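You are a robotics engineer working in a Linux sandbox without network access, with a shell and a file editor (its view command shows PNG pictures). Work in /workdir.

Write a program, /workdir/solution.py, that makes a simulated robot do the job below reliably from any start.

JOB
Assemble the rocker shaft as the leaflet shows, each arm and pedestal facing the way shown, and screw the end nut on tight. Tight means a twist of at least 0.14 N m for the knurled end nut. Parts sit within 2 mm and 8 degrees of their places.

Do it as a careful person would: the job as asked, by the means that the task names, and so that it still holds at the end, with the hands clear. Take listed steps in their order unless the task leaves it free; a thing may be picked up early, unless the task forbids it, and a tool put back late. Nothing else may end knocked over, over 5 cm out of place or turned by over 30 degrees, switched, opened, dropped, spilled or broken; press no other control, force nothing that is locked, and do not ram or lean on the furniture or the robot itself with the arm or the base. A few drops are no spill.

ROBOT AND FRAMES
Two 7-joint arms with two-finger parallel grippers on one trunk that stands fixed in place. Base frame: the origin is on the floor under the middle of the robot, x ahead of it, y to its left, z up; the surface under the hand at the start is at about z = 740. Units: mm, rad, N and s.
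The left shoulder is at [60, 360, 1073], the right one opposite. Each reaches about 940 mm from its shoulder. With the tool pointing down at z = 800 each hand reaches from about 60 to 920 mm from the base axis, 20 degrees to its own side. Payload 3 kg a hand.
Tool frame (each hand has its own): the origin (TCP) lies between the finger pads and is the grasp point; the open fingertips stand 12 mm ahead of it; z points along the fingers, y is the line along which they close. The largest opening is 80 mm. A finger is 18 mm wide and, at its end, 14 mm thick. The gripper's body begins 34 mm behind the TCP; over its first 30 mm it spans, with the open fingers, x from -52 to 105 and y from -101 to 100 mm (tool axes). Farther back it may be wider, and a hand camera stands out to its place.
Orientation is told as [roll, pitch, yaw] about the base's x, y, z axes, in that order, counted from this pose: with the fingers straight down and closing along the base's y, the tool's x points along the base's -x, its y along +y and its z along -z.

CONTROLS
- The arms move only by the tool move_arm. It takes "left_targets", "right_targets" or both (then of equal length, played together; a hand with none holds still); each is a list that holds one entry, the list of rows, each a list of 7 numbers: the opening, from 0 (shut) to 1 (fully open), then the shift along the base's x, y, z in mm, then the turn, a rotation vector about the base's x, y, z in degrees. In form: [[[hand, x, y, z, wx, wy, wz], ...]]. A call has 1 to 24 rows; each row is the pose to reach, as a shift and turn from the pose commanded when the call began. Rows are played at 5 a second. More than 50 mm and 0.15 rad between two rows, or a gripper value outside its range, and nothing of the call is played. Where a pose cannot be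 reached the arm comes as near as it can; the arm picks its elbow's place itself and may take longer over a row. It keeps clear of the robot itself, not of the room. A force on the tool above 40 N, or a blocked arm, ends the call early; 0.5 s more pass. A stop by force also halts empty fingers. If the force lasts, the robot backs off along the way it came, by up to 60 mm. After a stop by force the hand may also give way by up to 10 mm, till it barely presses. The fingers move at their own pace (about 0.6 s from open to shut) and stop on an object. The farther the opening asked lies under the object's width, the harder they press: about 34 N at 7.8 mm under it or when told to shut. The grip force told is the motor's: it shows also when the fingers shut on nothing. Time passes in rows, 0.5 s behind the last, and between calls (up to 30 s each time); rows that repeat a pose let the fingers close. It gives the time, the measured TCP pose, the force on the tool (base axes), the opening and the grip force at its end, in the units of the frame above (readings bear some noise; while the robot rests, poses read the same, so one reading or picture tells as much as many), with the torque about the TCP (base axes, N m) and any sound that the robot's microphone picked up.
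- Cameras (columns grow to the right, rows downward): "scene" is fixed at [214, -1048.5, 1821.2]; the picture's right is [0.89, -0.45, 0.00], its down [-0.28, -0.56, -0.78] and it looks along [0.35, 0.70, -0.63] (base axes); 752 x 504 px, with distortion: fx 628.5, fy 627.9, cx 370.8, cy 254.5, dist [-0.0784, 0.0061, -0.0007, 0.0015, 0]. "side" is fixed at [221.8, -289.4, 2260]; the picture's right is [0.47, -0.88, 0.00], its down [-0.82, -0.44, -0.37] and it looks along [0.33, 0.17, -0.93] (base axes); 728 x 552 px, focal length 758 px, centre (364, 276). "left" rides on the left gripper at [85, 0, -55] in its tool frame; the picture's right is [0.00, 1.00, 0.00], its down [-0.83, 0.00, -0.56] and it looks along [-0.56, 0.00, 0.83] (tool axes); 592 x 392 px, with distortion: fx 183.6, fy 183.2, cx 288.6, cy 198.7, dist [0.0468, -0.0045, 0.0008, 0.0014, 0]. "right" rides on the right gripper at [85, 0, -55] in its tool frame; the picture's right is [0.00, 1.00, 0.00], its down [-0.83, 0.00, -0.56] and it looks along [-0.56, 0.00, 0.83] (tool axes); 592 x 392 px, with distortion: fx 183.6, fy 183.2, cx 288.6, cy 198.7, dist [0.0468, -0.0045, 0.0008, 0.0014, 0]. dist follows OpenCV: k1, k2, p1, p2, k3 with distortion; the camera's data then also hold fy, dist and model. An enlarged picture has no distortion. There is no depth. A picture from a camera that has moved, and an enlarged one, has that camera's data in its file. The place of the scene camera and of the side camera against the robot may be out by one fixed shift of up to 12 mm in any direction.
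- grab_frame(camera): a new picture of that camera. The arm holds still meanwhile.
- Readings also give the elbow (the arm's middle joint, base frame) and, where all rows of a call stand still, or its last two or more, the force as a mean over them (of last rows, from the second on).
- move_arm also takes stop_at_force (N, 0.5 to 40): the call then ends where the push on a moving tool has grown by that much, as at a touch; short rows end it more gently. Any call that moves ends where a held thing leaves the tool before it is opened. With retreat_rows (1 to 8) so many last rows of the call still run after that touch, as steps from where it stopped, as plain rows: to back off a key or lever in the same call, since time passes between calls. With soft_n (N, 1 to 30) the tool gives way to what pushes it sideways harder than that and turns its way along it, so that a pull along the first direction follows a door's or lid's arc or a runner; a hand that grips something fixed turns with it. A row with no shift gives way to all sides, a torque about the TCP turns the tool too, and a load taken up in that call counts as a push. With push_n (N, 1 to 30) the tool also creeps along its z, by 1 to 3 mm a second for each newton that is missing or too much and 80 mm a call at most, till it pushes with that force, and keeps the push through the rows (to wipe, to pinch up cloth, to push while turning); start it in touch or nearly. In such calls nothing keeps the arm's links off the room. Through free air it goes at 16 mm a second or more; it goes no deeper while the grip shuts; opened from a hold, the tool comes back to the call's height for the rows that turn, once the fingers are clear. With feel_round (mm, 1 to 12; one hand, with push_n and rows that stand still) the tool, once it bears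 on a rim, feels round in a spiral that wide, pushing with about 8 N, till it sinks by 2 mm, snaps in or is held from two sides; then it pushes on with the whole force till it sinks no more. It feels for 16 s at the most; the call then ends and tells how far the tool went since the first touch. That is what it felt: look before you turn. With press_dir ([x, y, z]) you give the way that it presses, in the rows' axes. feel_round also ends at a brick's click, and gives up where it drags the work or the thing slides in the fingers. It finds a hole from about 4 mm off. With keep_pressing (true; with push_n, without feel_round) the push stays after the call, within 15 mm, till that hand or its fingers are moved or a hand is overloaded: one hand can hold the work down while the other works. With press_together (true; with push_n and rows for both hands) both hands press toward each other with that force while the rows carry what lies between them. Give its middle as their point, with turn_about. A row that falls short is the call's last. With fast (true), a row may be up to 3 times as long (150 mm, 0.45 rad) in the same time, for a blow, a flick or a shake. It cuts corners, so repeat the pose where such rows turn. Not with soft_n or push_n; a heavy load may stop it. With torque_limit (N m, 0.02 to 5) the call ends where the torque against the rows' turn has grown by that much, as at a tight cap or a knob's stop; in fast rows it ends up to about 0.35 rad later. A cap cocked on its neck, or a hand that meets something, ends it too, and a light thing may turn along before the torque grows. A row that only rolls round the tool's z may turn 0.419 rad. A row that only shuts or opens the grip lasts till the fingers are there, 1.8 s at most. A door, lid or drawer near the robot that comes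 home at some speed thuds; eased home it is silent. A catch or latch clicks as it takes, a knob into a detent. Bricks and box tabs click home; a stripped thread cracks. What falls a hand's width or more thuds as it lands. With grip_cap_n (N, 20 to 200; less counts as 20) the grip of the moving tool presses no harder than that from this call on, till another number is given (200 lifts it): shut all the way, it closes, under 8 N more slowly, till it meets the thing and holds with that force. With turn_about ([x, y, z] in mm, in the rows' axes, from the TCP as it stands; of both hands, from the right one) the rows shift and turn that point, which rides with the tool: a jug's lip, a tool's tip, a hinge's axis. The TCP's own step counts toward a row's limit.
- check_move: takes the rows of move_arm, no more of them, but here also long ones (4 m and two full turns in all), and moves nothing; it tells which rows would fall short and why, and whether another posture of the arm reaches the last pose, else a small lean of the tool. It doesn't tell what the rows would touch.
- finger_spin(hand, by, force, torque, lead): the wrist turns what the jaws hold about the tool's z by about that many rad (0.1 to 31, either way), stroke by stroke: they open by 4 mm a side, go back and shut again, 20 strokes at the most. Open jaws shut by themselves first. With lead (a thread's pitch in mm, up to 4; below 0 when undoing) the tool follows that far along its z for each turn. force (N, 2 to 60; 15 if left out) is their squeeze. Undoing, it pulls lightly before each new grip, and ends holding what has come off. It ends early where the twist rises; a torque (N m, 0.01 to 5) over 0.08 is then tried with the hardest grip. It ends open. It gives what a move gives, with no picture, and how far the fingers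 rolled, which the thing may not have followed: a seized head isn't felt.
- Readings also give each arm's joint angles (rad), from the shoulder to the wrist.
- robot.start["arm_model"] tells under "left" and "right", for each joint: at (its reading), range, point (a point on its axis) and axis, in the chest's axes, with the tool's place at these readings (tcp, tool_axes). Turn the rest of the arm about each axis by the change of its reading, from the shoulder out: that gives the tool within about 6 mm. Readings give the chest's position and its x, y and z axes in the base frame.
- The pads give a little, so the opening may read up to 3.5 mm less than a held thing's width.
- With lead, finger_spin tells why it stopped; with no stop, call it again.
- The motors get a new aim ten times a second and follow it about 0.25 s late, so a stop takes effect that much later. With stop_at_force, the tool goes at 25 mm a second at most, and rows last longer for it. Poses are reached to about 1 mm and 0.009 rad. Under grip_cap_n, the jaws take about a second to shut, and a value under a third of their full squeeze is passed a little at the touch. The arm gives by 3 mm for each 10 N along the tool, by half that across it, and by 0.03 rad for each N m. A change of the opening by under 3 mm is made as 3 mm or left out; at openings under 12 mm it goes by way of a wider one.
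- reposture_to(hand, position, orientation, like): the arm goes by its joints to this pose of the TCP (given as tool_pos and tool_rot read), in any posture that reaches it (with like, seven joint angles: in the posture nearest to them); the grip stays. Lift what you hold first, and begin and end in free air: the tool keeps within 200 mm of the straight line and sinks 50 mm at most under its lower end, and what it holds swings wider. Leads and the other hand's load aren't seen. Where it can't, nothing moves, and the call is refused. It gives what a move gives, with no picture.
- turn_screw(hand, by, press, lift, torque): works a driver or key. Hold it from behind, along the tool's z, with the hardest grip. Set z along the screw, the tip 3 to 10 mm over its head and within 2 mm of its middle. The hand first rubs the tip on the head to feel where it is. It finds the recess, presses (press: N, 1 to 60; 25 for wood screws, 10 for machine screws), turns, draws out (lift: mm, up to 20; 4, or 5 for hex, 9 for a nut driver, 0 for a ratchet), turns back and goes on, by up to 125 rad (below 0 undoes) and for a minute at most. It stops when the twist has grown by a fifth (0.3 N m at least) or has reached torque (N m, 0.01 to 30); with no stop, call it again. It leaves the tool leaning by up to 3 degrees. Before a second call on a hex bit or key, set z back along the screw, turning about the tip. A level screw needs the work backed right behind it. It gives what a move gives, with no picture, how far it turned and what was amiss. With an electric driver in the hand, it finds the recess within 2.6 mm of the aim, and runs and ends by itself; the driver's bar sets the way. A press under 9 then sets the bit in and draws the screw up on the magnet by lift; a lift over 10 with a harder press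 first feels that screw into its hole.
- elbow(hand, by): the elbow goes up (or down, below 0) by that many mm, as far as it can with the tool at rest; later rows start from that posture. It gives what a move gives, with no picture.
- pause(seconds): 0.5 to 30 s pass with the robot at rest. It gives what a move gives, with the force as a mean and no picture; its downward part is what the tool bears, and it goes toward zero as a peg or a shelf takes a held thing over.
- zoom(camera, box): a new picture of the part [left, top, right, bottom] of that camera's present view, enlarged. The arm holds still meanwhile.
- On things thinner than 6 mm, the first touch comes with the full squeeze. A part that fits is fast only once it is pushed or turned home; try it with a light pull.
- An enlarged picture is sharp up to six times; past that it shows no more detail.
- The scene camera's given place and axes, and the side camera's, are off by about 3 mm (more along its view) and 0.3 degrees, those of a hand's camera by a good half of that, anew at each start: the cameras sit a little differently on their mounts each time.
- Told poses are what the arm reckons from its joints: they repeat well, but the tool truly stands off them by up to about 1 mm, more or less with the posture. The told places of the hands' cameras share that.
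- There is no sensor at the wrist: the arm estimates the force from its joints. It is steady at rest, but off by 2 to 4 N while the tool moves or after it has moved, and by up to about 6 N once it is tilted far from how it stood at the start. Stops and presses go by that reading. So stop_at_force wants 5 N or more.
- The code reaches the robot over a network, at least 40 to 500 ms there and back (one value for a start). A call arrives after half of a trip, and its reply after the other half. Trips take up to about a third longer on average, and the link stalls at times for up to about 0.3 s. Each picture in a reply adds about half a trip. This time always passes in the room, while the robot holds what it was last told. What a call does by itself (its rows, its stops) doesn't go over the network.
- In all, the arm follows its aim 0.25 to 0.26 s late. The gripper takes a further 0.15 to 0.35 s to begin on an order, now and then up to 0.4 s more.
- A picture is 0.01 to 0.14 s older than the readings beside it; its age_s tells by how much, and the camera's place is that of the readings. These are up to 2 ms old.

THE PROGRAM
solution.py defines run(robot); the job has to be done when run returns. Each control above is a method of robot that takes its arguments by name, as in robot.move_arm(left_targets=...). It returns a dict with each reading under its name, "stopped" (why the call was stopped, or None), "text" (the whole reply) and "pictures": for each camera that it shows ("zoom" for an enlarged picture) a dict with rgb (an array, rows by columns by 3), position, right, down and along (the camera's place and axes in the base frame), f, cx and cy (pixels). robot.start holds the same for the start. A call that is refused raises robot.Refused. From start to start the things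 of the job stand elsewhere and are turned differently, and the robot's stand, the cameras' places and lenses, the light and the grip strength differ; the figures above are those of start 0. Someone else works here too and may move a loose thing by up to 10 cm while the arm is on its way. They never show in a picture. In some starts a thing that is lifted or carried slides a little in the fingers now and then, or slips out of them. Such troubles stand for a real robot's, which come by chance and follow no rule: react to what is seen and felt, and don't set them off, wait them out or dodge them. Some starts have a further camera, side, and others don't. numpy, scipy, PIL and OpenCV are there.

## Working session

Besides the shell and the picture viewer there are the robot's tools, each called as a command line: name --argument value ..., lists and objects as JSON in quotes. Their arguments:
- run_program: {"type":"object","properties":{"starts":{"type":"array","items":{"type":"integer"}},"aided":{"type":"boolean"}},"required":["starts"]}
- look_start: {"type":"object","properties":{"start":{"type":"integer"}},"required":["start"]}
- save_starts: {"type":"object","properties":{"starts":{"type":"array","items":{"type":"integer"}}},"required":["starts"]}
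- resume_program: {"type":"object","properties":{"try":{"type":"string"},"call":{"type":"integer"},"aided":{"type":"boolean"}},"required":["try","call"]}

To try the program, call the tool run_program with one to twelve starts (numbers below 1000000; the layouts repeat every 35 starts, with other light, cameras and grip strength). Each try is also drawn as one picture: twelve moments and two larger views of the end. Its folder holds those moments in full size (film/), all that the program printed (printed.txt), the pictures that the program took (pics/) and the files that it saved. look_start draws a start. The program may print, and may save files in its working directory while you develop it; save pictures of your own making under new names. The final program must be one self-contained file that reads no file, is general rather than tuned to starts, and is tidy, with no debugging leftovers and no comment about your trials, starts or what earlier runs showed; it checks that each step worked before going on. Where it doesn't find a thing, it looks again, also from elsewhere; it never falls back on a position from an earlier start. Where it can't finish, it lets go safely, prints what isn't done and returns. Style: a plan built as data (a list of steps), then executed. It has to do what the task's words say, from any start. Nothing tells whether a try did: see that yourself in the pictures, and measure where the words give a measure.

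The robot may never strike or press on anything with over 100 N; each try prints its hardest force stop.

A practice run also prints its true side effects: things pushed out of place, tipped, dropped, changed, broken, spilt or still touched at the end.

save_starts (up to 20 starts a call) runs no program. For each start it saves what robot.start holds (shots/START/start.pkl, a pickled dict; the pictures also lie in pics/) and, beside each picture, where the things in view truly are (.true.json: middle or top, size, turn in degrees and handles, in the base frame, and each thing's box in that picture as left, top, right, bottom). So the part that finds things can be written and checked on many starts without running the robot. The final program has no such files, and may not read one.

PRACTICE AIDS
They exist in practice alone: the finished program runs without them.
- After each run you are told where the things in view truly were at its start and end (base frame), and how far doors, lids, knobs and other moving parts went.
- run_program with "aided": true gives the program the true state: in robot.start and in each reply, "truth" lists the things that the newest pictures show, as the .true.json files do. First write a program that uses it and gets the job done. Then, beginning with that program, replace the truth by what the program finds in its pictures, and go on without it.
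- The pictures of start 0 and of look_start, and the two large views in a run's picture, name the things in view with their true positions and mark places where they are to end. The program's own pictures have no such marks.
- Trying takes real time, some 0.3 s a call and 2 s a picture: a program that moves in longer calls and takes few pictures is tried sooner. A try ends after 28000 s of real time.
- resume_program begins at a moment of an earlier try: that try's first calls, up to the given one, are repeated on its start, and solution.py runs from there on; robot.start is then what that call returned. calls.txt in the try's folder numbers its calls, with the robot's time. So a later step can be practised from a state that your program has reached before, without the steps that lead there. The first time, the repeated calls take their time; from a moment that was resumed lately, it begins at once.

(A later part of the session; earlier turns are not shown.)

run_program --starts '[148,149,150,151,152,153,154,155,156,157,158,159]' --aided true

```text
start 148: the program ran to its end; ended at 1956 s after 1208 calls; force stops 0; side effects: none; picture: runs/020_start148/film.png
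truly, at the start (base frame, mm): shaft washer middle [747.0, -112.0, 756.0], turned -97.0 degrees; red rocker arm middle [486.0, 136.0, 749.0], turned -111.0 degrees; shaft pedestal middle [632.0, 405.0, 751.0], turned 111.0 degrees; blue rocker arm middle [581.0, 269.0, 749.0], turned -148.0 degrees; shaft washer middle [745.0, -48.0, 756.0], turned -86.0 degrees; spacer spring middle [602.0, -73.0, 752.0], turned 115.0 degrees; shaft washer middle [687.0, -114.0, 756.0], turned -89.0 degrees; blue rocker arm middle [856.0, 89.0, 749.0], turned -170.0 degrees; shaft pedestal middle [572.0, 39.0, 751.0], turned -87.0 degrees; red rocker arm middle [707.0, 298.0, 749.0], turned -169.0 degrees; shaft washer middle [685.0, -50.0, 756.0], turned -95.0 degrees; knurled end nut middle [507.0, -37.0, 749.0], turned -18.0 degrees; washer rack middle [716.0, -81.0, 749.0], turned -89.0 degrees
truly, at the end (base frame, mm): shaft washer middle [747.0, -112.0, 756.0], turned -97.0 degrees; red rocker arm middle [486.0, 136.0, 749.0], turned -111.0 degrees; shaft pedestal middle [632.0, 405.0, 751.0], turned 111.0 degrees; blue rocker arm middle [419.0, 33.0, 749.0], turned 97.0 degrees; shaft washer middle [670.0, 120.0, 863.0], turned -85.0 degrees; spacer spring middle [670.0, 120.0, 850.0], turned 117.0 degrees; shaft washer middle [670.0, 120.0, 836.0], turned -87.0 degrees; blue rocker arm middle [666.0, 125.0, 826.0], turned -78.0 degrees; shaft pedestal middle [678.0, 120.0, 806.0], turned -90.0 degrees; red rocker arm middle [669.0, 126.0, 786.0], turned -95.0 degrees; shaft washer middle [670.0, 120.0, 775.0], turned 79.0 degrees; knurled end nut middle [507.0, -37.0, 749.0], turned -18.0 degrees
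thread blue arm - the blue arm slipped from the fingers
thread blue arm - the blue arm lies where no hand can take it
thread blue arm - the blue arm lies where no hand can take it
thread blue arm - the blue arm lies where no hand can take it
thread blue arm - the blue arm slipped from the fingers
thread blue arm - the blue arm slipped from the fingers
thread blue arm - the blue arm lies where no hand can take it
Not done: thread blue arm, thread pedestal, thread red arm, thread washer, square_arms, screw_on end nut, square_arms, withdraw
real 1584 s

start 149: the program ran to its end; ended at 561 s after 711 calls; force stops 0; side effects: none; picture: runs/020_start149/film.png
truly, at the start (base frame, mm): shaft washer middle [642.0, -324.0, 756.0], turned -123.0 degrees; red rocker arm middle [515.0, 165.0, 749.0], turned -140.0 degrees; shaft pedestal middle [459.0, -126.0, 751.0], turned -145.0 degrees; blue rocker arm middle [595.0, 263.0, 749.0], turned -73.0 degrees; shaft washer middle [669.0, -266.0, 756.0], turned -112.0 degrees; spacer spring middle [788.0, -89.0, 752.0], turned 179.0 degrees; shaft washer middle [587.0, -298.0, 756.0], turned -115.0 degrees; blue rocker arm middle [700.0, 110.0, 749.0], turned -56.0 degrees; shaft pedestal middle [863.0, -75.0, 751.0], turned -95.0 degrees; red rocker arm middle [570.0, -11.0, 749.0], turned 84.0 degrees; shaft washer middle [615.0, -240.0, 756.0], turned -121.0 degrees; knurled end nut middle [823.0, -337.0, 749.0], turned 145.0 degrees; leaflet middle [859.0, 281.0, 873.0], turned -87.0 degrees
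truly, at the end (base frame, mm): shaft washer middle [642.0, -324.0, 756.0], turned -123.0 degrees; red rocker arm middle [515.0, 165.0, 749.0], turned -140.0 degrees; shaft pedestal middle [459.0, -126.0, 751.0], turned -145.0 degrees; blue rocker arm middle [595.0, 263.0, 749.0], turned -73.0 degrees; shaft washer middle [669.0, -266.0, 756.0], turned -112.0 degrees; spacer spring middle [788.0, -89.0, 752.0], turned 179.0 degrees; shaft washer middle [587.0, -298.0, 756.0], turned -115.0 degrees; blue rocker arm middle [700.0, 110.0, 749.0], turned -56.0 degrees; shaft pedestal middle [863.0, -75.0, 751.0], turned -95.0 degrees; red rocker arm middle [570.0, -11.0, 749.0], turned 84.0 degrees; shaft washer middle [615.0, -240.0, 756.0], turned -121.0 degrees; knurled end nut middle [823.0, -337.0, 749.0], turned 145.0 degrees
make_room - the part is not where it was seen
make_room - the part is not where it was seen
make_room - the part is not where it was seen
make_room - the part is not where it was seen
make_room - the part is not where it was seen
make_room - the part is not where it was seen
Not done: make_room, thread washer, thread red arm, thread pedestal, thread blue arm, thread washer, thread spring, thread washer, thread blue arm, thread pedes
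real 623 s

start 150: the program ran to its end; ended at 948 s after 456 calls; force stops 0; side effects: none; picture: runs/020_start150/film.png
truly, at the start (base frame, mm): shaft washer middle [787.0, -208.0, 756.0], turned -91.0 degrees; red rocker arm middle [590.0, 259.0, 749.0], turned -119.0 degrees; shaft pedestal middle [690.0, 125.0, 751.0], turned 134.0 degrees; blue rocker arm middle [620.0, -22.0, 749.0], turned 95.0 degrees; shaft washer middle [779.0, -144.0, 756.0], turned -80.0 degrees; spacer spring middle [595.0, -253.0, 752.0], turned 81.0 degrees; shaft washer middle [728.0, -215.0, 756.0], turned -83.0 degrees; blue rocker arm middle [708.0, 242.0, 749.0], turned 124.0 degrees; shaft pedestal middle [871.0, -77.0, 751.0], turned 2.0 degrees; red rocker arm middle [502.0, -53.0, 749.0], turned -143.0 degrees; shaft washer middle [720.0, -152.0, 756.0], turned -89.0 degrees; knurled end nut middle [848.0, -200.0, 749.0], turned 98.0 degrees; washer rack middle [753.0, -180.0, 749.0], turned -83.0 degrees
truly, at the end (base frame, mm): shaft washer middle [720.0, -30.0, 775.0], turned 81.0 degrees; red rocker arm middle [718.0, -24.0, 914.0], turned -92.0 degrees; shaft pedestal middle [728.0, -30.0, 806.0], turned -90.0 degrees; blue rocker arm middle [718.0, -24.0, 874.0], turned -89.0 degrees; shaft washer middle [720.0, -30.0, 863.0], turned -76.0 degrees; spacer spring middle [720.0, -30.0, 850.0], turned 69.0 degrees; shaft washer middle [720.0, -30.0, 836.0], turned -82.0 degrees; blue rocker arm middle [718.0, -24.0, 826.0], turned -89.0 degrees; shaft pedestal middle [728.0, -30.0, 894.0], turned -90.0 degrees; red rocker arm middle [719.0, -24.0, 786.0], turned -95.0 degrees; shaft washer middle [720.0, -30.0, 924.0], turned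 -89.0 degrees; knurled end nut middle [720.0, -30.0, 936.0], turned -112.0 degrees
Done: the rocker shaft is assembled and its nut is tight.
real 919 s

start 151: the program ran to its end; ended at 1028 s after 452 calls; force stops 0; side effects: none; picture: runs/020_start151/film.png
truly, at the start (base frame, mm): shaft washer middle [777.0, -127.0, 756.0], turned -88.0 degrees; red rocker arm middle [599.0, 396.0, 749.0], turned 179.0 degrees; shaft pedestal middle [441.0, 246.0, 751.0], turned -32.0 degrees; blue rocker arm middle [730.0, 371.0, 749.0], turned 134.0 degrees; shaft washer middle [766.0, -64.0, 756.0], turned -77.0 degrees; spacer spring middle [835.0, 1.0, 752.0], turned -137.0 degrees; shaft washer middle [718.0, -137.0, 756.0], turned -80.0 degrees; blue rocker arm middle [682.0, 256.0, 749.0], turned -100.0 degrees; shaft pedestal middle [598.0, -62.0, 751.0], turned -5.0 degrees; red rocker arm middle [566.0, 221.0, 749.0], turned 95.0 degrees; shaft washer middle [707.0, -74.0, 756.0], turned -86.0 degrees; knurled end nut middle [535.0, -19.0, 749.0], turned -11.0 degrees; washer rack middle [742.0, -101.0, 749.0], turned -80.0 degrees
truly, at the end (base frame, mm): shaft washer middle [670.0, 70.0, 775.0], turned -55.0 degrees; red rocker arm middle [668.0, 77.0, 786.0], turned -93.0 degrees; shaft pedestal middle [678.0, 70.0, 894.0], turned -91.0 degrees; blue rocker arm middle [668.0, 77.0, 874.0], turned -89.0 degrees; shaft washer middle [670.0, 70.0, 924.0], turned -85.0 degrees; spacer spring middle [670.0, 71.0, 850.0], turned 106.0 degrees; shaft washer middle [670.0, 71.0, 863.0], turned -74.0 degrees; blue rocker arm middle [668.0, 77.0, 826.0], turned -88.0 degrees; shaft pedestal middle [678.0, 71.0, 806.0], turned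 -87.0 degrees; red rocker arm middle [668.0, 76.0, 914.0], turned -90.0 degrees; shaft washer middle [670.0, 70.0, 836.0], turned -119.0 degrees; knurled end nut middle [670.0, 70.0, 936.0], turned -11.0 degrees
Done: the rocker shaft is assembled and its nut is tight.
real 929 s

start 152: the program ran to its end; ended at 812 s after 458 calls; force stops 0; side effects: none; picture: runs/020_start152/film.png
truly, at the start (base frame, mm): shaft washer middle [704.0, -129.0, 756.0], turned -103.0 degrees; red rocker arm middle [587.0, 482.0, 749.0], turned -62.0 degrees; shaft pedestal middle [776.0, 112.0, 751.0], turned 113.0 degrees; blue rocker arm middle [704.0, 286.0, 749.0], turned -77.0 degrees; shaft washer middle [709.0, -66.0, 756.0], turned -92.0 degrees; spacer spring middle [578.0, -17.0, 752.0], turned 49.0 degrees; shaft washer middle [644.0, -124.0, 756.0], turned -95.0 degrees; blue rocker arm middle [564.0, 284.0, 749.0], turned 122.0 degrees; shaft pedestal middle [516.0, 71.0, 751.0], turned 92.0 degrees; red rocker arm middle [761.0, 387.0, 749.0], turned -113.0 degrees; shaft washer middle [649.0, -60.0, 756.0], turned -101.0 degrees; knurled end nut middle [567.0, -121.0, 749.0], turned 154.0 degrees
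truly, at the end (base frame, mm): shaft washer middle [670.0, 120.0, 924.0], turned -102.0 degrees; red rocker arm middle [668.0, 127.0, 914.0], turned -90.0 degrees; shaft pedestal middle [678.0, 120.0, 894.0], turned -91.0 degrees; blue rocker arm middle [668.0, 126.0, 826.0], turned -91.0 degrees; shaft washer middle [670.0, 120.0, 775.0], turned -82.0 degrees; spacer spring middle [671.0, 120.0, 850.0], turned 56.0 degrees; shaft washer middle [670.0, 121.0, 863.0], turned -95.0 degrees; blue rocker arm middle [668.0, 126.0, 874.0], turned -90.0 degrees; shaft pedestal middle [678.0, 120.0, 806.0], turned -93.0 degrees; red rocker arm middle [668.0, 126.0, 786.0], turned -90.0 degrees; shaft washer middle [670.0, 120.0, 836.0], turned -101.0 degrees; knurled end nut middle [670.0, 120.0, 936.0], turned 155.0 degrees
thread red arm - the red arm slipped from the fingers
screw_on end nut - the end nut slipped from the fingers
Done: the rocker shaft is assembled and its nut is tight.
real 802 s

start 153: the program ran to its end; ended at 788 s after 420 calls; force stops 0; side effects: none; picture: runs/020_start153/film.png
truly, at the start (base frame, mm): shaft washer middle [710.0, -413.0, 756.0], turned -94.0 degrees; red rocker arm middle [638.0, 73.0, 749.0], turned -178.0 degrees; shaft pedestal middle [764.0, 140.0, 751.0], turned 96.0 degrees; blue rocker arm middle [853.0, -144.0, 749.0], turned -40.0 degrees; shaft washer middle [705.0, -350.0, 756.0], turned -83.0 degrees; spacer spring middle [749.0, -230.0, 752.0], turned -102.0 degrees; shaft washer middle [650.0, -418.0, 756.0], turned -86.0 degrees; blue rocker arm middle [756.0, 4.0, 749.0], turned -60.0 degrees; shaft pedestal middle [495.0, -346.0, 751.0], turned -104.0 degrees; red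 rocker arm middle [549.0, 182.0, 749.0], turned 12.0 degrees; shaft washer middle [645.0, -354.0, 756.0], turned -92.0 degrees; knurled end nut middle [546.0, -453.0, 749.0], turned 174.0 degrees
truly, at the end (base frame, mm): shaft washer middle [670.0, -180.0, 775.0], turned 81.0 degrees; red rocker arm middle [668.0, -174.0, 786.0], turned -89.0 degrees; shaft pedestal middle [678.0, -179.0, 894.0], turned -88.0 degrees; blue rocker arm middle [668.0, -174.0, 874.0], turned -90.0 degrees; shaft washer middle [670.0, -180.0, 836.0], turned -83.0 degrees; spacer spring middle [670.0, -181.0, 850.0], turned 56.0 degrees; shaft washer middle [670.0, -181.0, 863.0], turned -79.0 degrees; blue rocker arm middle [668.0, -174.0, 826.0], turned -94.0 degrees; shaft pedestal middle [678.0, -180.0, 806.0], turned -89.0 degrees; red rocker arm middle [668.0, -174.0, 914.0], turned -90.0 degrees; shaft washer middle [670.0, -180.0, 924.0], turned -92.0 degrees; knurled end nut middle [670.0, -180.0, 936.0], turned 176.0 degrees
thread red arm - the red arm slipped from the fingers
Done: the rocker shaft is assembled and its nut is tight.
real 808 s

start 154: the program ran to its end; ended at 808 s after 417 calls; force stops 0; side effects: none; picture: runs/020_start154/film.png
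truly, at the start (base frame, mm): shaft washer middle [706.0, -209.0, 756.0], turned -115.0 degrees; red rocker arm middle [625.0, 255.0, 749.0], turned -12.0 degrees; shaft pedestal middle [655.0, 159.0, 751.0], turned 164.0 degrees; blue rocker arm middle [579.0, 342.0, 749.0], turned -125.0 degrees; shaft washer middle [725.0, -148.0, 756.0], turned -104.0 degrees; spacer spring middle [551.0, 166.0, 752.0], turned 167.0 degrees; shaft washer middle [649.0, -191.0, 756.0], turned -107.0 degrees; blue rocker arm middle [531.0, -87.0, 749.0], turned 117.0 degrees; shaft pedestal middle [518.0, 92.0, 751.0], turned -56.0 degrees; red rocker arm middle [798.0, -51.0, 749.0], turned -177.0 degrees; shaft washer middle [668.0, -130.0, 756.0], turned -113.0 degrees; knurled end nut middle [639.0, -284.0, 749.0], turned -36.0 degrees; washer rack middle [687.0, -170.0, 749.0], turned -107.0 degrees
truly, at the end (base frame, mm): shaft washer middle [670.0, 20.0, 836.0], turned -117.0 degrees; red rocker arm middle [668.0, 26.0, 914.0], turned -91.0 degrees; shaft pedestal middle [678.0, 20.0, 894.0], turned -91.0 degrees; blue rocker arm middle [668.0, 26.0, 874.0], turned -89.0 degrees; shaft washer middle [670.0, 20.0, 775.0], turned -98.0 degrees; spacer spring middle [669.0, 20.0, 850.0], turned 170.0 degrees; shaft washer middle [670.0, 20.0, 924.0], turned -107.0 degrees; blue rocker arm middle [668.0, 26.0, 826.0], turned -89.0 degrees; shaft pedestal middle [678.0, 20.0, 806.0], turned -89.0 degrees; red rocker arm middle [668.0, 26.0, 786.0], turned -89.0 degrees; shaft washer middle [670.0, 20.0, 863.0], turned -114.0 degrees; knurled end nut middle [670.0, 20.0, 936.0], turned -31.0 degrees
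thread red arm - the red arm slipped from the fingers
Done: the rocker shaft is assembled and its nut is tight.
real 810 s

start 155: the program ran to its end; ended at 1904 s after 1382 calls; force stops 0; side effects: none; picture: runs/020_start155/film.png
truly, at the start (base frame, mm): shaft washer middle [791.0, -251.0, 756.0], turned -80.0 degrees; red rocker arm middle [483.0, 213.0, 749.0], turned 46.0 degrees; shaft pedestal middle [700.0, 153.0, 751.0], turned 73.0 degrees; blue rocker arm middle [633.0, 282.0, 749.0], turned -124.0 degrees; shaft washer middle [770.0, -191.0, 756.0], turned -69.0 degrees; spacer spring middle [649.0, -262.0, 752.0], turned 104.0 degrees; shaft washer middle [734.0, -270.0, 756.0], turned -72.0 degrees; blue rocker arm middle [485.0, -57.0, 749.0], turned -57.0 degrees; shaft pedestal middle [569.0, -134.0, 751.0], turned -25.0 degrees; red rocker arm middle [615.0, 55.0, 749.0], turned -154.0 degrees; shaft washer middle [713.0, -210.0, 756.0], turned -78.0 degrees; knurled end nut middle [465.0, -171.0, 749.0], turned -137.0 degrees
truly, at the end (base frame, mm): shaft washer middle [774.0, -229.0, 747.0], turned -92.0 degrees; red rocker arm middle [481.0, -55.0, 749.0], turned -84.0 degrees; shaft pedestal middle [678.0, -80.0, 894.0], turned -89.0 degrees; blue rocker arm middle [668.0, -74.0, 874.0], turned -89.0 degrees; shaft washer middle [670.0, -80.0, 863.0], turned -105.0 degrees; spacer spring middle [670.0, -81.0, 850.0], turned 78.0 degrees; shaft washer middle [670.0, -80.0, 775.0], turned -105.0 degrees; blue rocker arm middle [668.0, -74.0, 826.0], turned -91.0 degrees; shaft pedestal middle [678.0, -80.0, 806.0], turned 88.0 degrees; red rocker arm middle [669.0, -74.0, 786.0], turned -93.0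 degrees; shaft washer middle [670.0, -80.0, 836.0], turned -47.0 degrees; knurled end nut middle [465.0, -171.0, 749.0], turned -137.0 degrees
thread washer - the washer slipped from the fingers
thread pedestal - the pedestal slipped from the fingers
thread red arm - the red arm slipped from the fingers
thread red arm - the red arm lies where no hand can take it
thread red arm - the red arm lies where no hand can take it
thread red arm - the red arm lies where no hand can take it
thread red arm - the red arm lies where no hand can take it
thread red arm - the red arm lies where no hand can take it
Not done: thread red arm, thread washer, square_arms, screw_on end nut, square_arms, withdraw
real 1575 s

start 156: the program ran to its end; ended at 1427 s after 697 calls; force stops 0; side effects: none; picture: runs/020_start156/film.png
truly, at the start (base frame, mm): shaft washer middle [787.0, -108.0, 756.0], turned -77.0 degrees; red rocker arm middle [719.0, 388.0, 749.0], turned 99.0 degrees; shaft pedestal middle [657.0, 339.0, 751.0], turned 77.0 degrees; blue rocker arm middle [570.0, 189.0, 749.0], turned -26.0 degrees; shaft washer middle [764.0, -48.0, 756.0], turned -66.0 degrees; spacer spring middle [531.0, -133.0, 752.0], turned -104.0 degrees; shaft washer middle [731.0, -129.0, 756.0], turned -69.0 degrees; blue rocker arm middle [565.0, 402.0, 749.0], turned 85.0 degrees; shaft pedestal middle [844.0, 125.0, 751.0], turned -44.0 degrees; red rocker arm middle [595.0, -75.0, 749.0], turned -83.0 degrees; shaft washer middle [708.0, -70.0, 756.0], turned -75.0 degrees; knurled end nut middle [795.0, 35.0, 749.0], turned -151.0 degrees
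truly, at the end (base frame, mm): shaft washer middle [670.0, 70.0, 924.0], turned -78.0 degrees; red rocker arm middle [668.0, 76.0, 914.0], turned -91.0 degrees; shaft pedestal middle [678.0, 70.0, 806.0], turned -90.0 degrees; blue rocker arm middle [667.0, 76.0, 826.0], turned -89.0 degrees; shaft washer middle [670.0, 70.0, 863.0], turned -65.0 degrees; spacer spring middle [670.0, 70.0, 850.0], turned -104.0 degrees; shaft washer middle [669.0, 70.0, 836.0], turned -82.0 degrees; blue rocker arm middle [668.0, 76.0, 874.0], turned -89.0 degrees; shaft pedestal middle [678.0, 70.0, 894.0], turned -90.0 degrees; red rocker arm middle [668.0, 76.0, 786.0], turned -90.0 degrees; shaft washer middle [670.0, 70.0, 775.0], turned -60.0 degrees; knurled end nut middle [670.0, 70.0, 936.0], turned 152.0 degrees
make_room - the pedestal slipped from the fingers
thread washer - the washer slipped from the fingers
thread blue arm - the blue arm slipped from the fingers
Done: the rocker shaft is assembled and its nut is tight.
real 1294 s

start 157: the program ran to its end; ended at 847 s after 432 calls; force stops 0; side effects: none; picture: runs/020_start157/film.png
truly, at the start (base frame, mm): shaft washer middle [700.0, -271.0, 756.0], turned -103.0 degrees; red rocker arm middle [505.0, 270.0, 749.0], turned -169.0 degrees; shaft pedestal middle [726.0, 255.0, 751.0], turned 20.0 degrees; blue rocker arm middle [675.0, 349.0, 749.0], turned 174.0 degrees; shaft washer middle [706.0, -207.0, 756.0], turned -92.0 degrees; spacer spring middle [680.0, -140.0, 752.0], turned 91.0 degrees; shaft washer middle [640.0, -266.0, 756.0], turned -95.0 degrees; blue rocker arm middle [779.0, -157.0, 749.0], turned -102.0 degrees; shaft pedestal middle [573.0, -114.0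, 751.0], turned -77.0 degrees; red rocker arm middle [543.0, 131.0, 749.0], turned 35.0 degrees; shaft washer middle [646.0, -202.0, 756.0], turned -101.0 degrees; knurled end nut middle [402.0, -207.0, 749.0], turned 125.0 degrees; washer rack middle [673.0, -236.0, 749.0], turned -95.0 degrees
truly, at the end (base frame, mm): shaft washer middle [670.0, -30.0, 836.0], turned -103.0 degrees; red rocker arm middle [668.0, -24.0, 914.0], turned -91.0 degrees; shaft pedestal middle [678.0, -30.0, 894.0], turned -91.0 degrees; blue rocker arm middle [668.0, -24.0, 826.0], turned -92.0 degrees; shaft washer middle [670.0, -30.0, 775.0], turned -122.0 degrees; spacer spring middle [670.0, -30.0, 850.0], turned 143.0 degrees; shaft washer middle [670.0, -30.0, 924.0], turned -96.0 degrees; blue rocker arm middle [668.0, -24.0, 874.0], turned -90.0 degrees; shaft pedestal middle [678.0, -31.0, 806.0], turned -93.0 degrees; red rocker arm middle [668.0, -24.0, 786.0], turned -87.0 degrees; shaft washer middle [670.0, -30.0, 863.0], turned -94.0 degrees; knurled end nut middle [670.0, -30.0, 936.0], turned 131.0 degrees
thread spring - the jaws did not shut on the spring
Done: the rocker shaft is assembled and its nut is tight.
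real 809 s

start 158: the program ran to its end; ended at 771 s after 416 calls; force stops 0; side effects: none; picture: runs/020_start158/film.png
truly, at the start (base frame, mm): shaft washer middle [742.0, -162.0, 756.0], turned -97.0 degrees; red rocker arm middle [633.0, 155.0, 749.0], turned -46.0 degrees; shaft pedestal middle [662.0, 336.0, 751.0], turned 99.0 degrees; blue rocker arm middle [519.0, 103.0, 749.0], turned -148.0 degrees; shaft washer middle [741.0, -98.0, 756.0], turned -86.0 degrees; spacer spring middle [677.0, -327.0, 752.0], turned -130.0 degrees; shaft washer middle [682.0, -164.0, 756.0], turned -89.0 degrees; blue rocker arm middle [526.0, -68.0, 749.0], turned -89.0 degrees; shaft pedestal middle [438.0, 239.0, 751.0], turned 54.0 degrees; red rocker arm middle [637.0, 255.0, 749.0], turned 146.0 degrees; shaft washer middle [681.0, -100.0, 756.0], turned -95.0 degrees; knurled end nut middle [808.0, -123.0, 749.0], turned 107.0 degrees; washer rack middle [712.0, -131.0, 749.0], turned -89.0 degrees
truly, at the end (base frame, mm): shaft washer middle [670.0, 20.0, 775.0], turned -106.0 degrees; red rocker arm middle [668.0, 26.0, 786.0], turned -91.0 degrees; shaft pedestal middle [678.0, 20.0, 806.0], turned -92.0 degrees; blue rocker arm middle [668.0, 27.0, 874.0], turned -91.0 degrees; shaft washer middle [670.0, 20.0, 924.0], turned -119.0 degrees; spacer spring middle [670.0, 20.0, 850.0], turned -114.0 degrees; shaft washer middle [670.0, 21.0, 863.0], turned -86.0 degrees; blue rocker arm middle [668.0, 27.0, 826.0], turned -96.0 degrees; shaft pedestal middle [678.0, 20.0, 894.0], turned -89.0 degrees; red rocker arm middle [668.0, 26.0, 914.0], turned -90.0 degrees; shaft washer middle [670.0, 21.0, 836.0], turned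 -158.0 degrees; knurled end nut middle [670.0, 20.0, 936.0], turned 109.0 degrees
thread pedestal - the pedestal slipped from the fingers
Done: the rocker shaft is assembled and its nut is tight.
real 782 s

start 159: the program ran to its end; ended at 1406 s after 688 calls; force stops 0; side effects: none; picture: runs/020_start159/film.png
truly, at the start (base frame, mm): shaft washer middle [659.0, -93.0, 756.0], turned -79.0 degrees; red rocker arm middle [705.0, 302.0, 749.0], turned 81.0 degrees; shaft pedestal middle [408.0, 416.0, 751.0], turned 111.0 degrees; blue rocker arm middle [845.0, 80.0, 749.0], turned 161.0 degrees; shaft washer middle [638.0, -32.0, 756.0], turned -68.0 degrees; spacer spring middle [499.0, -28.0, 752.0], turned -97.0 degrees; shaft washer middle [602.0, -112.0, 756.0], turned -71.0 degrees; blue rocker arm middle [519.0, 169.0, 749.0], turned 154.0 degrees; shaft pedestal middle [511.0, 68.0, 751.0], turned 101.0 degrees; red rocker arm middle [617.0, 410.0, 749.0], turned 100.0 degrees; shaft washer middle [581.0, -51.0, 756.0], turned -77.0 degrees; knurled end nut middle [676.0, -189.0, 749.0], turned -107.0 degrees
truly, at the end (base frame, mm): shaft washer middle [670.0, 120.0, 836.0], turned -77.0 degrees; red rocker arm middle [668.0, 126.0, 786.0], turned -89.0 degrees; shaft pedestal middle [678.0, 120.0, 894.0], turned 89.0 degrees; blue rocker arm middle [668.0, 126.0, 874.0], turned -90.0 degrees; shaft washer middle [670.0, 120.0, 775.0], turned -67.0 degrees; spacer spring middle [670.0, 120.0, 850.0], turned -157.0 degrees; shaft washer middle [670.0, 120.0, 924.0], turned -72.0 degrees; blue rocker arm middle [668.0, 127.0, 826.0], turned -89.0 degrees; shaft pedestal middle [678.0, 120.0, 806.0], turned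 90.0 degrees; red rocker arm middle [668.0, 126.0, 914.0], turned -92.0 degrees; shaft washer middle [670.0, 120.0, 863.0], turned -77.0 degrees; knurled end nut middle [670.0, 120.0, 936.0], turned -106.0 degrees
thread pedestal - the pedestal slipped from the fingers
thread pedestal - the pedestal slipped from the fingers
thread pedestal - the pedestal slipped from the fingers
thread red arm - the red arm slipped from the fingers
Done: the rocker shaft is assembled and its nut is tight.
real 1300 s
```

```bash
cd /workdir; sed -n '/slipped/,$p' runs/020_start155/log.txt | sed -n '/thread red arm - the red arm slipped/,$p' | grep -v "reposture\|stop: move_arm stopped in row . (.* hand): the force" | cut -c1-210 | head -60
```

```text
 490 c360 PRINT thread red arm - the red arm slipped from the fingers
 490 c360 RECOVER ['(610.9,-13.4,978.6|-90,10,-0)', '(400.5,-520.5,1100.3|0,0,0)']
 499 c366   seat v050_stand red arm None
 499 c366 look_over [611. -13. 740.]
 502 c374   saw v051_top red arm(643.6,33.8,758.0|4,-0,-0)UPSET179err(-5.0,-0.1,18|180) end nut(464.0,-171.0,740.0|-0,0,-0)err(-1.0,-0.0,0|0)
 511 c381   saw v052_top red arm(644.7,34.7,758.0|4,-0,-0)UPSET179err(-4.0,0.9,18|180)
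 511 c381 TAKE red arm left (644.7,34.7,756.0|-86,0,0) open 42.0 cost 5.6 to (480.0,-60.0,756.0|-86,0,0)
 519 c385   width 25.2
 528 c389   let go (480.1,-60.0,755.8|-86,-0,0) (480.1,-60.0,757.8|4,-0,-0) F [0.2, 1.9, 2.9]
 533 c392 look_over [480. -60. 740.]
 539 c401   saw v053_top red arm(478.9,-60.6,758.0|3,-0,-0)UPSET179err(-4.7,0.6,18|179) end nut(464.1,-170.5,740.0|-0,-0,-0)err(-0.9,0.5,0|0)
 548 c407   saw v054_top red arm(479.7,-60.3,758.0|4,-0,-0)UPSET179err(-3.9,0.8,18|180)
 548 c407 TAKE red arm left (479.8,-61.5,756.4|-86,10,0) open 42.0 cost 6.7 to (480.1,-1.2,756.4|-86,10,0)
 556 c411   width 25.2
 562 c415   let go (479.7,-1.7,755.4|-86,10,0) (479.6,-0.5,757.0|4,-0,0) F [-0.1, 0.3, 0.6]
 568 c418 look_over [480.  -0. 740.]
 574 c427   saw v055_top red arm(478.9,-1.0,758.0|4,-0,-0)UPSET180err(-4.8,0.1,18|179) end nut(464.5,-170.9,740.0|-0,-0,-0)err(-0.5,0.1,-0|0)
 582 c433   saw v056_top red arm(479.7,-0.5,758.0|4,-0,-0)UPSET179err(-4.0,0.6,18|179)
 582 c433 TAKE red arm left (479.8,-1.7,756.4|-86,10,0) open 42.0 cost 5.9 to (480.1,-61.2,756.4|-86,10,0)
 590 c437   width 25.2
 597 c441   let go (481.3,-61.4,756.4|-86,10,0) (481.2,-60.2,758.0|4,-0,-0) F [-0.6, 0.5, 0.5]
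 602 c444 look_over [480. -60. 740.]
 609 c453   saw v057_top red arm(480.4,-59.7,758.0|3,-0,-0)UPSET180err(-5.2,0.5,18|179) end nut(464.3,-170.4,740.0|0,-0,-0)err(-0.7,0.6,0|0)
 617 c459   saw v058_top red arm(481.0,-59.5,758.0|3,-0,-0)UPSET180err(-4.7,0.6,18|179)
 617 c459 TAKE red arm left (481.0,-60.7,756.4|-87,10,0) open 42.0 cost 6.5 to (480.1,-1.2,756.4|-87,10,0)
 625 c463   width 25.2
 632 c467   let go (480.5,-2.2,756.3|-87,10,0) (480.4,-1.0,757.9|3,-0,0) F [-1.2, 0.2, 0.4]
 637 c470 look_over [480.  -0. 740.]
 644 c479   saw v059_top red arm(479.4,-1.0,758.0|4,-0,-0)UPSET179err(-5.2,0.2,18|180) end nut(464.1,-170.7,740.0|-0,-0,-0)err(-0.9,0.3,0|0)
 652 c485   saw v060_top red arm(480.7,-0.4,758.0|3,-0,-0)UPSET180err(-3.9,0.8,18|179)
 652 c485 TAKE red arm left (480.8,-1.6,756.4|-87,10,0) open 42.0 cost 5.8 to (480.1,-61.2,756.4|-87,10,-0)
 659 c489   width 25.2
 666 c493   let go (480.9,-61.9,755.9|-87,10,0) (480.8,-60.7,757.5|3,-0,0) F [-0.5, 2.1, 3.4]
 671 c496 look_over [480. -60. 740.]
 678 c505   saw v061_top red arm(479.8,-61.1,758.0|3,-0,-0)UPSET179err(-4.8,0.1,18|179) end nut(464.3,-170.8,740.0|-0,-0,-0)err(-0.7,0.2,0|0)
 686 c511   saw v062_top red arm(480.8,-60.5,758.0|3,-0,-0)UPSET180err(-3.9,0.6,18|179)
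 686 c511 TAKE red arm left (480.8,-61.7,756.4|-87,10,-0) open 42.0 cost 6.4 to (480.1,-1.2,756.4|-87,10,0)
 694 c515   width 25.2
 701 c519   let go (480.2,-1.4,756.0|-87,10,0) (480.1,-0.2,757.6|3,-0,-0) F [0.1, 0.9, 0.8]
 706 c522 look_over [480.  -0. 740.]
 713 c531   saw v063_top red arm(479.1,0.3,758.0|3,-0,-0)UPSET179err(-5.5,0.4,18|179) end nut(464.2,-170.6,740.0|-0,-0,-0)err(-0.8,0.4,0|0)
 722 c538   saw v064_top red arm(480.2,0.5,758.0|3,-0,-0)UPSET180err(-4.4,0.7,18|179)
 722 c538 TAKE red arm left (480.3,-0.7,756.4|-87,10,-0) open 42.0 cost 5.8 to (480.1,-61.2,756.4|-87,10,0)
 730 c542   width 25.2
 737 c546   let go (480.8,-61.5,755.7|-87,10,0) (480.7,-60.3,757.3|3,-0,0) F [-0.4, 0.8, 3.3]
 742 c549 look_over [480. -60. 740.]
 749 c558   saw v065_top red arm(479.5,-60.7,758.0|3,-0,-0)UPSET179err(-5.1,0.4,18|180) end nut(464.5,-170.8,740.0|-0,-0,-0)err(-0.5,0.2,0|0)
 749 c558 PRINT thread red arm - the red arm lies where no hand can take it
 749 c558 RECOVER ['(445.0,-60.0,1000.2|-0,0,0)', '(400.5,-520.5,1100.3|0,0,0)']
 754 c561   seat v066_stand red arm None
 761 c567   saw v067_top red arm(479.9,-60.1,758.0|3,-0,-0)UPSET179err(-4.6,1.1,18|180)
 761 c567 TAKE red arm left (480.0,-61.3,756.4|-87,10,-0) open 42.0 cost 6.4 to (480.1,-1.2,756.4|-87,10,-0)
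 769 c571   width 25.2
 776 c575   let go (480.1,-1.4,756.8|-87,10,0) (480.0,-0.2,758.4|3,-0,0) F [-0.2, 0.1, 0.6]
 781 c578 look_over [480.  -0. 740.]
 788 c587   saw v068_top red arm(479.0,-0.8,758.0|2,-0,-0)UPSET180err(-5.6,0.4,18|179) end nut(464.4,-170.9,740.0|-0,-0,-0)err(-0.6,0.1,-0|0)
 796 c593   saw v069_top red arm(479.9,0.1,758.0|3,-0,-0)UPSET179err(-4.6,1.3,18|180)
 796 c593 TAKE red arm left (479.9,-1.1,756.4|-87,10,0) open 42.0 cost 5.7 to (480.1,-61.2,756.4|-87,10,0)
 804 c597   width 25.2
 811 c601   let go (480.5,-61.6,756.6|-87,10,-0) (480.4,-60.4,758.2|3,0,-0) F [0.6, -0.1, 3.2]
```

```bash
cd /workdir && sed -n '/thread blue arm - the blue arm slipped/,$p' runs/020_start148/log.txt | grep -v "reposture\|look_over\|width" | grep -v "stop: move_arm stopped in row . (.* hand): the force" | cut -c1-190 | head -50; echo; head -24 runs/020_start149/log.txt | cut -c1-260
```

```text
 268 c160 PRINT thread blue arm - the blue arm slipped from the fingers
 268 c160 RECOVER ['(603.2,214.9,977.7|-89,-9,-0)', '(400.3,-519.5,1099.8|-0,0,-0)']
 277 c165   seat v019_stand blue arm None
 282 c174   saw v020_top red arm(485.4,129.2,740.0|-20,0,-0)err(-0.4,-0.1,0|1) blue arm(646.9,224.3,758.0|-49,-0,0)UPSET179err(-2.6,3.0,18|-179)
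 300 c184   saw v021_top blue arm(809.7,42.6,740.0|-79,-0,0)err(1.5,-0.1,0|1)
 300 c184 TAKE blue arm right (806.6,42.0,757.7|11,-26,-0) open 42.0 cost 11.0 to (670.7,116.2,932.7|90,-26,-0)
 319 c193   sight v022_sight right (671.2,186.3,979.0|90,-26,1) stand [671.24 118.18] moved [ 0.6 -1.1] share 0.86
 323 c196   load v023_load [1. 0. 1.] [0.1 2.7 0. ] share 0.82
 327 c198   let go (670.4,116.7,934.2|90,-29,0) (670.3,119.4,915.1|0,0,-0) F [0.4, 3.7, 0.3]
 339 c205   seat v024_stand blue arm dz -0.0 turn 13 tilt 0
 345 c211   saw v025_top washer(746.2,-49.4,755.0|0,0,-0)err(1.2,-1.4,-0|-0)
 351 c217   saw v026_top washer(688.2,-114.9,755.0|0,0,-0)err(1.2,-0.9,-0|-0)
 351 c217 TAKE washer right (688.2,-114.9,763.0|0,0,0) open 44.0 cost 4.9 to (671.2,118.2,916.0|0,-0,-0)
 371 c226   sight v027_sight right (681.4,107.8,970.1|0,0,0) stand [671.09 119.14] moved [-0.2  1. ] share 0.85
 374 c229   load v028_load [ 0.1 -0.1  0.1] [ 0.  -0.2 -0. ] share 0.97
 379 c231   let go (671.6,119.1,915.7|0,1,0) (671.5,119.0,907.6|0,0,0) F [-1.0, -0.2, -0.2]
 385 c236   seat v029_stand washer dz 0.8 turn 0 tilt 0
 402 c246   saw v030_top spring(601.9,-72.8,739.7|0,0,-0)err(-0.1,0.2,-0|0)
 402 c246 TAKE spring left (601.9,-72.8,759.7|0,0,0) open 39.0 cost 4.8 to (671.1,119.1,928.0|0,-0,-0)
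 420 c254   sight v031_sight left (741.1,118.6,982.6|0,0,0) stand [669.6  119.76] moved [-1.5  0.6] share 0.87
 423 c257   load v032_load [0.1 0.2 1.5] [-0.1 -1.   0. ] share 0.69
 428 c259   let go (670.1,119.3,930.1|0,1,-0) (670.0,119.4,908.6|0,-0,-0) F [0.0, 0.8, 1.7]
 435 c264   seat v033_stand spring dz 0.0 turn -0 tilt 0
 451 c274   saw v034_top washer(746.2,-49.2,755.0|0,0,-0)err(1.2,-1.2,-0|-0)
 451 c274 TAKE washer right (746.2,-49.2,763.0|0,0,0) open 44.0 cost 4.9 to (669.6,119.8,916.0|0,-0,-0)
 466 c282   sight v035_sight right (690.2,99.8,969.5|0,0,0) stand [670.8  119.37] moved [ 1.2 -0.4] share 0.88
 470 c285   load v036_load [-0.3 -0.1 -1.1] [ 0.  -0.1 -0. ] share 0.97
 475 c287   let go (671.0,119.4,915.1|1,-0,0) (671.3,119.4,908.2|1,-0,0) F [-0.9, -0.5, 0.0]
 481 c292   seat v037_stand washer dz 0.0 turn -0 tilt 0
 497 c302   saw v038_top blue arm(647.1,224.6,758.0|-50,0,-0)UPSET180err(-2.5,3.4,18|180)
 497 c302 TAKE blue arm left (648.4,226.6,757.4|58,20,-0) open 42.0 cost 9.7 to (421.1,-122.1,757.4|-62,20,0)
 528 c312   let go (420.8,-122.4,757.5|-62,20,0) (419.7,-120.3,758.1|-170,0,0) F [-0.1, 1.4, 4.6]
 549 c328   saw v039_top blue arm(420.4,-121.4,758.0|-170,0,-0)UPSET179err(4.8,-0.2,18|179) end nut(507.5,-36.9,740.0|0,-0,0)err(0.5,0.1,0|-0)
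 561 c335   saw v040_top blue arm(420.2,-120.7,758.0|-170,-0,-0)UPSET179err(4.5,0.5,18|179)
 561 c335 TAKE blue arm right (419.7,-118.4,757.4|100,20,0) open 42.0 cost 8.6 to (419.6,42.4,757.4|100,20,0)
 579 c343   let go (420.1,42.2,757.7|100,20,-0) (420.5,39.8,758.4|-170,0,0) F [-0.2, -3.3, 2.6]
 593 c355   saw v041_top red arm(485.7,130.3,740.0|-21,-0,0)err(-0.1,1.0,-0|0) blue arm(420.7,40.5,758.0|-170,0,0)UPSET179err(5.1,-0.3,18|179) end nut(509.6,-37.4,740.0|0,-0,-0)err(2.6,-0.4,
 612 c365   saw v042_top blue arm(420.0,40.7,758.0|-170,0,0)UPSET179err(4.4,-0.1,18|179)
 612 c365 TAKE blue arm left (420.2,39.5,756.4|-80,10,0) open 42.0 cost 7.6 to (420.2,-121.2,756.4|-80,10,-0)
 630 c373   let go (420.8,-121.4,756.6|-80,10,-0) (420.6,-120.2,758.2|-170,0,-0) F [-0.5, 0.9, 1.5]
 651 c389   saw v043_top blue arm(420.7,-120.6,758.0|-170,0,0)UPSET179err(4.1,-0.3,18|179) end nut(507.4,-36.5,740.0|0,-0,0)err(0.4,0.5,0|-0)
 663 c396   saw v044_top blue arm(420.8,-120.3,758.0|-170,-0,-0)UPSET180err(4.2,-0.0,18|179)
 663 c396 TAKE blue arm right (420.4,-117.9,757.4|100,20,0) open 42.0 cost 8.5 to (419.6,42.4,757.4|100,20,0)
 680 c404   let go (419.6,43.0,756.4|100,20,0) (420.0,40.6,757.0|-170,-0,-0) F [0.7, -1.9, -0.2]
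 695 c417   saw v045_top red arm(485.5,130.2,740.0|-21,-0,0)err(-0.3,0.8,-0|0) blue arm(420.1,40.9,758.0|-170,0,0)UPSET179err(4.3,0.1,18|180) end nut(509.6,-37.4,740.0|0,-0,-0)err(2.6,-0.4,0
 714 c427   saw v046_top blue arm(419.2,41.5,758.0|-171,-0,0)UPSET179err(3.5,0.7,18|179)
 714 c427 TAKE blue arm left (419.4,40.3,756.4|-81,10,0) open 42.0 cost 7.5 to (420.2,-121.2,756.4|-81,10,0)
 732 c435   let go (420.5,-122.1,756.6|-81,10,0) (420.3,-120.9,758.2|-171,0,-0) F [-1.8, 1.6, 0.8]
 753 c451   saw v047_top blue arm(420.9,-121.8,758.0|-170,0,-0)UPSET180err(4.2,-0.6,18|180) end nut(507.5,-36.6,740.0|0,-0,0)err(0.5,0.4,0|-0)
 765 c458   saw v048_top blue arm(421.0,-122.1,758.0|-171,-0,-0)UPSET179err(4.2,-0.9,18|179)

   3 c28   saw v001_top red arm(568.5,-4.1,740.0|174,0,0)err(0.0,0.4,-0|0) red arm(512.1,160.2,740.0|-49,-0,0)err(0.5,0.9,-0|1) blue arm(705.9,105.9,740.0|34,-0,-0)err(0.5,-0.1,0|0) blue arm(599.8,258.9,740.0|17,-0,-0)err(0.8,1.2,-0|0) washer(641.1,-322.4,755.
   3 c28   saw v002_top red arm(510.6,160.5,740.0|-50,0,0) red arm(567.5,-4.1,740.0|174,0,-0) blue arm(703.9,106.6,740.0|33,-0,0) blue arm(597.7,259.8,740.0|18,-0,0) washer(640.9,-323.0,755.0|-0,0,0) washer(613.9,-239.6,755.0|0,0,0) washer(586.7,-297.8,755.0|0
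  17 c30    reposture_to []
  22 c33    reposture_to []
  29 c37    reposture_to []
  35 c40    reposture_to []
  36 c42 look_over [ 780. -140.  740.]
  39 c50   saw v005_top washer(668.3,-265.6,755.0|0,-0,0)err(-0.7,0.4,-0|0) washer(613.9,-240.1,755.0|0,-0,0)err(-1.1,-0.1,-0|0) pedestal(854.9,-74.2,740.0|-5,0,0)err(-0.2,0.1,-0|-0) spring(787.0,-89.4,739.7|-0,-0,0)err(-1.0,-0.4,-0|0)
  39 c50 look_over [780. -20. 740.]
  43 c58   saw v006_top blue arm(704.8,106.4,740.0|34,-0,0)err(-0.5,0.4,0|0) pedestal(854.5,-74.1,740.0|-5,0,0)err(-0.5,0.2,-0|-0) spring(787.3,-89.3,739.7|-0,-0,-0)err(-0.7,-0.3,-0|0)
  43 c58 look_over [ 699. -230.  740.]
  48 c66   saw v007_top washer(668.3,-265.5,755.0|-0,-0,0)err(-0.7,0.5,0|0) washer(641.3,-323.5,755.0|-0,0,0)err(-0.7,0.5,-0|0) washer(614.2,-239.9,755.0|-0,-0,0)err(-0.8,0.1,0|0) washer(587.0,-298.0,755.0|0,-0,0)err(0.0,0.0,-0|0) pedestal(854.7,-73.9,740.0|-5
  48 c66 stand (670.2,-79.5,740.0|-0,-0,0) cards ['(762.0,285.2,740.0|2,29,0)', '(846.1,-343.5,740.0|1,21,0)'] 12
  53 c68    reposture_to []
  55 c73   saw v008_top
  55 c73 look_over [ 823. -337.  740.]
  58 c81   saw v009_top washer(667.7,-265.2,755.0|0,-0,-0)err(-1.3,0.8,-0|0) end nut(821.9,-337.0,740.0|0,-0,0)err(-1.1,0.0,0|0)
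  62 c87   saw v010_top
  62 c87 look_over [ 822. -337.  740.]
  66 c95   saw v011_top washer(668.5,-265.2,755.0|0,-0,-0)err(-0.5,0.8,-0|0) end nut(822.7,-337.0,740.0|0,-0,-0)err(-0.3,-0.0,-0|0)
  70 c101   saw v012_top
  70 c101 look_over [ 823. -337.  740.]
  73 c109   saw v013_top washer(668.1,-265.1,755.0|0,-0,-0)err(-0.9,0.9,-0|0) end nut(822.4,-337.1,740.0|0,-0,0)err(-0.6,-0.1,0|0)
  77 c115   saw v014_top
```

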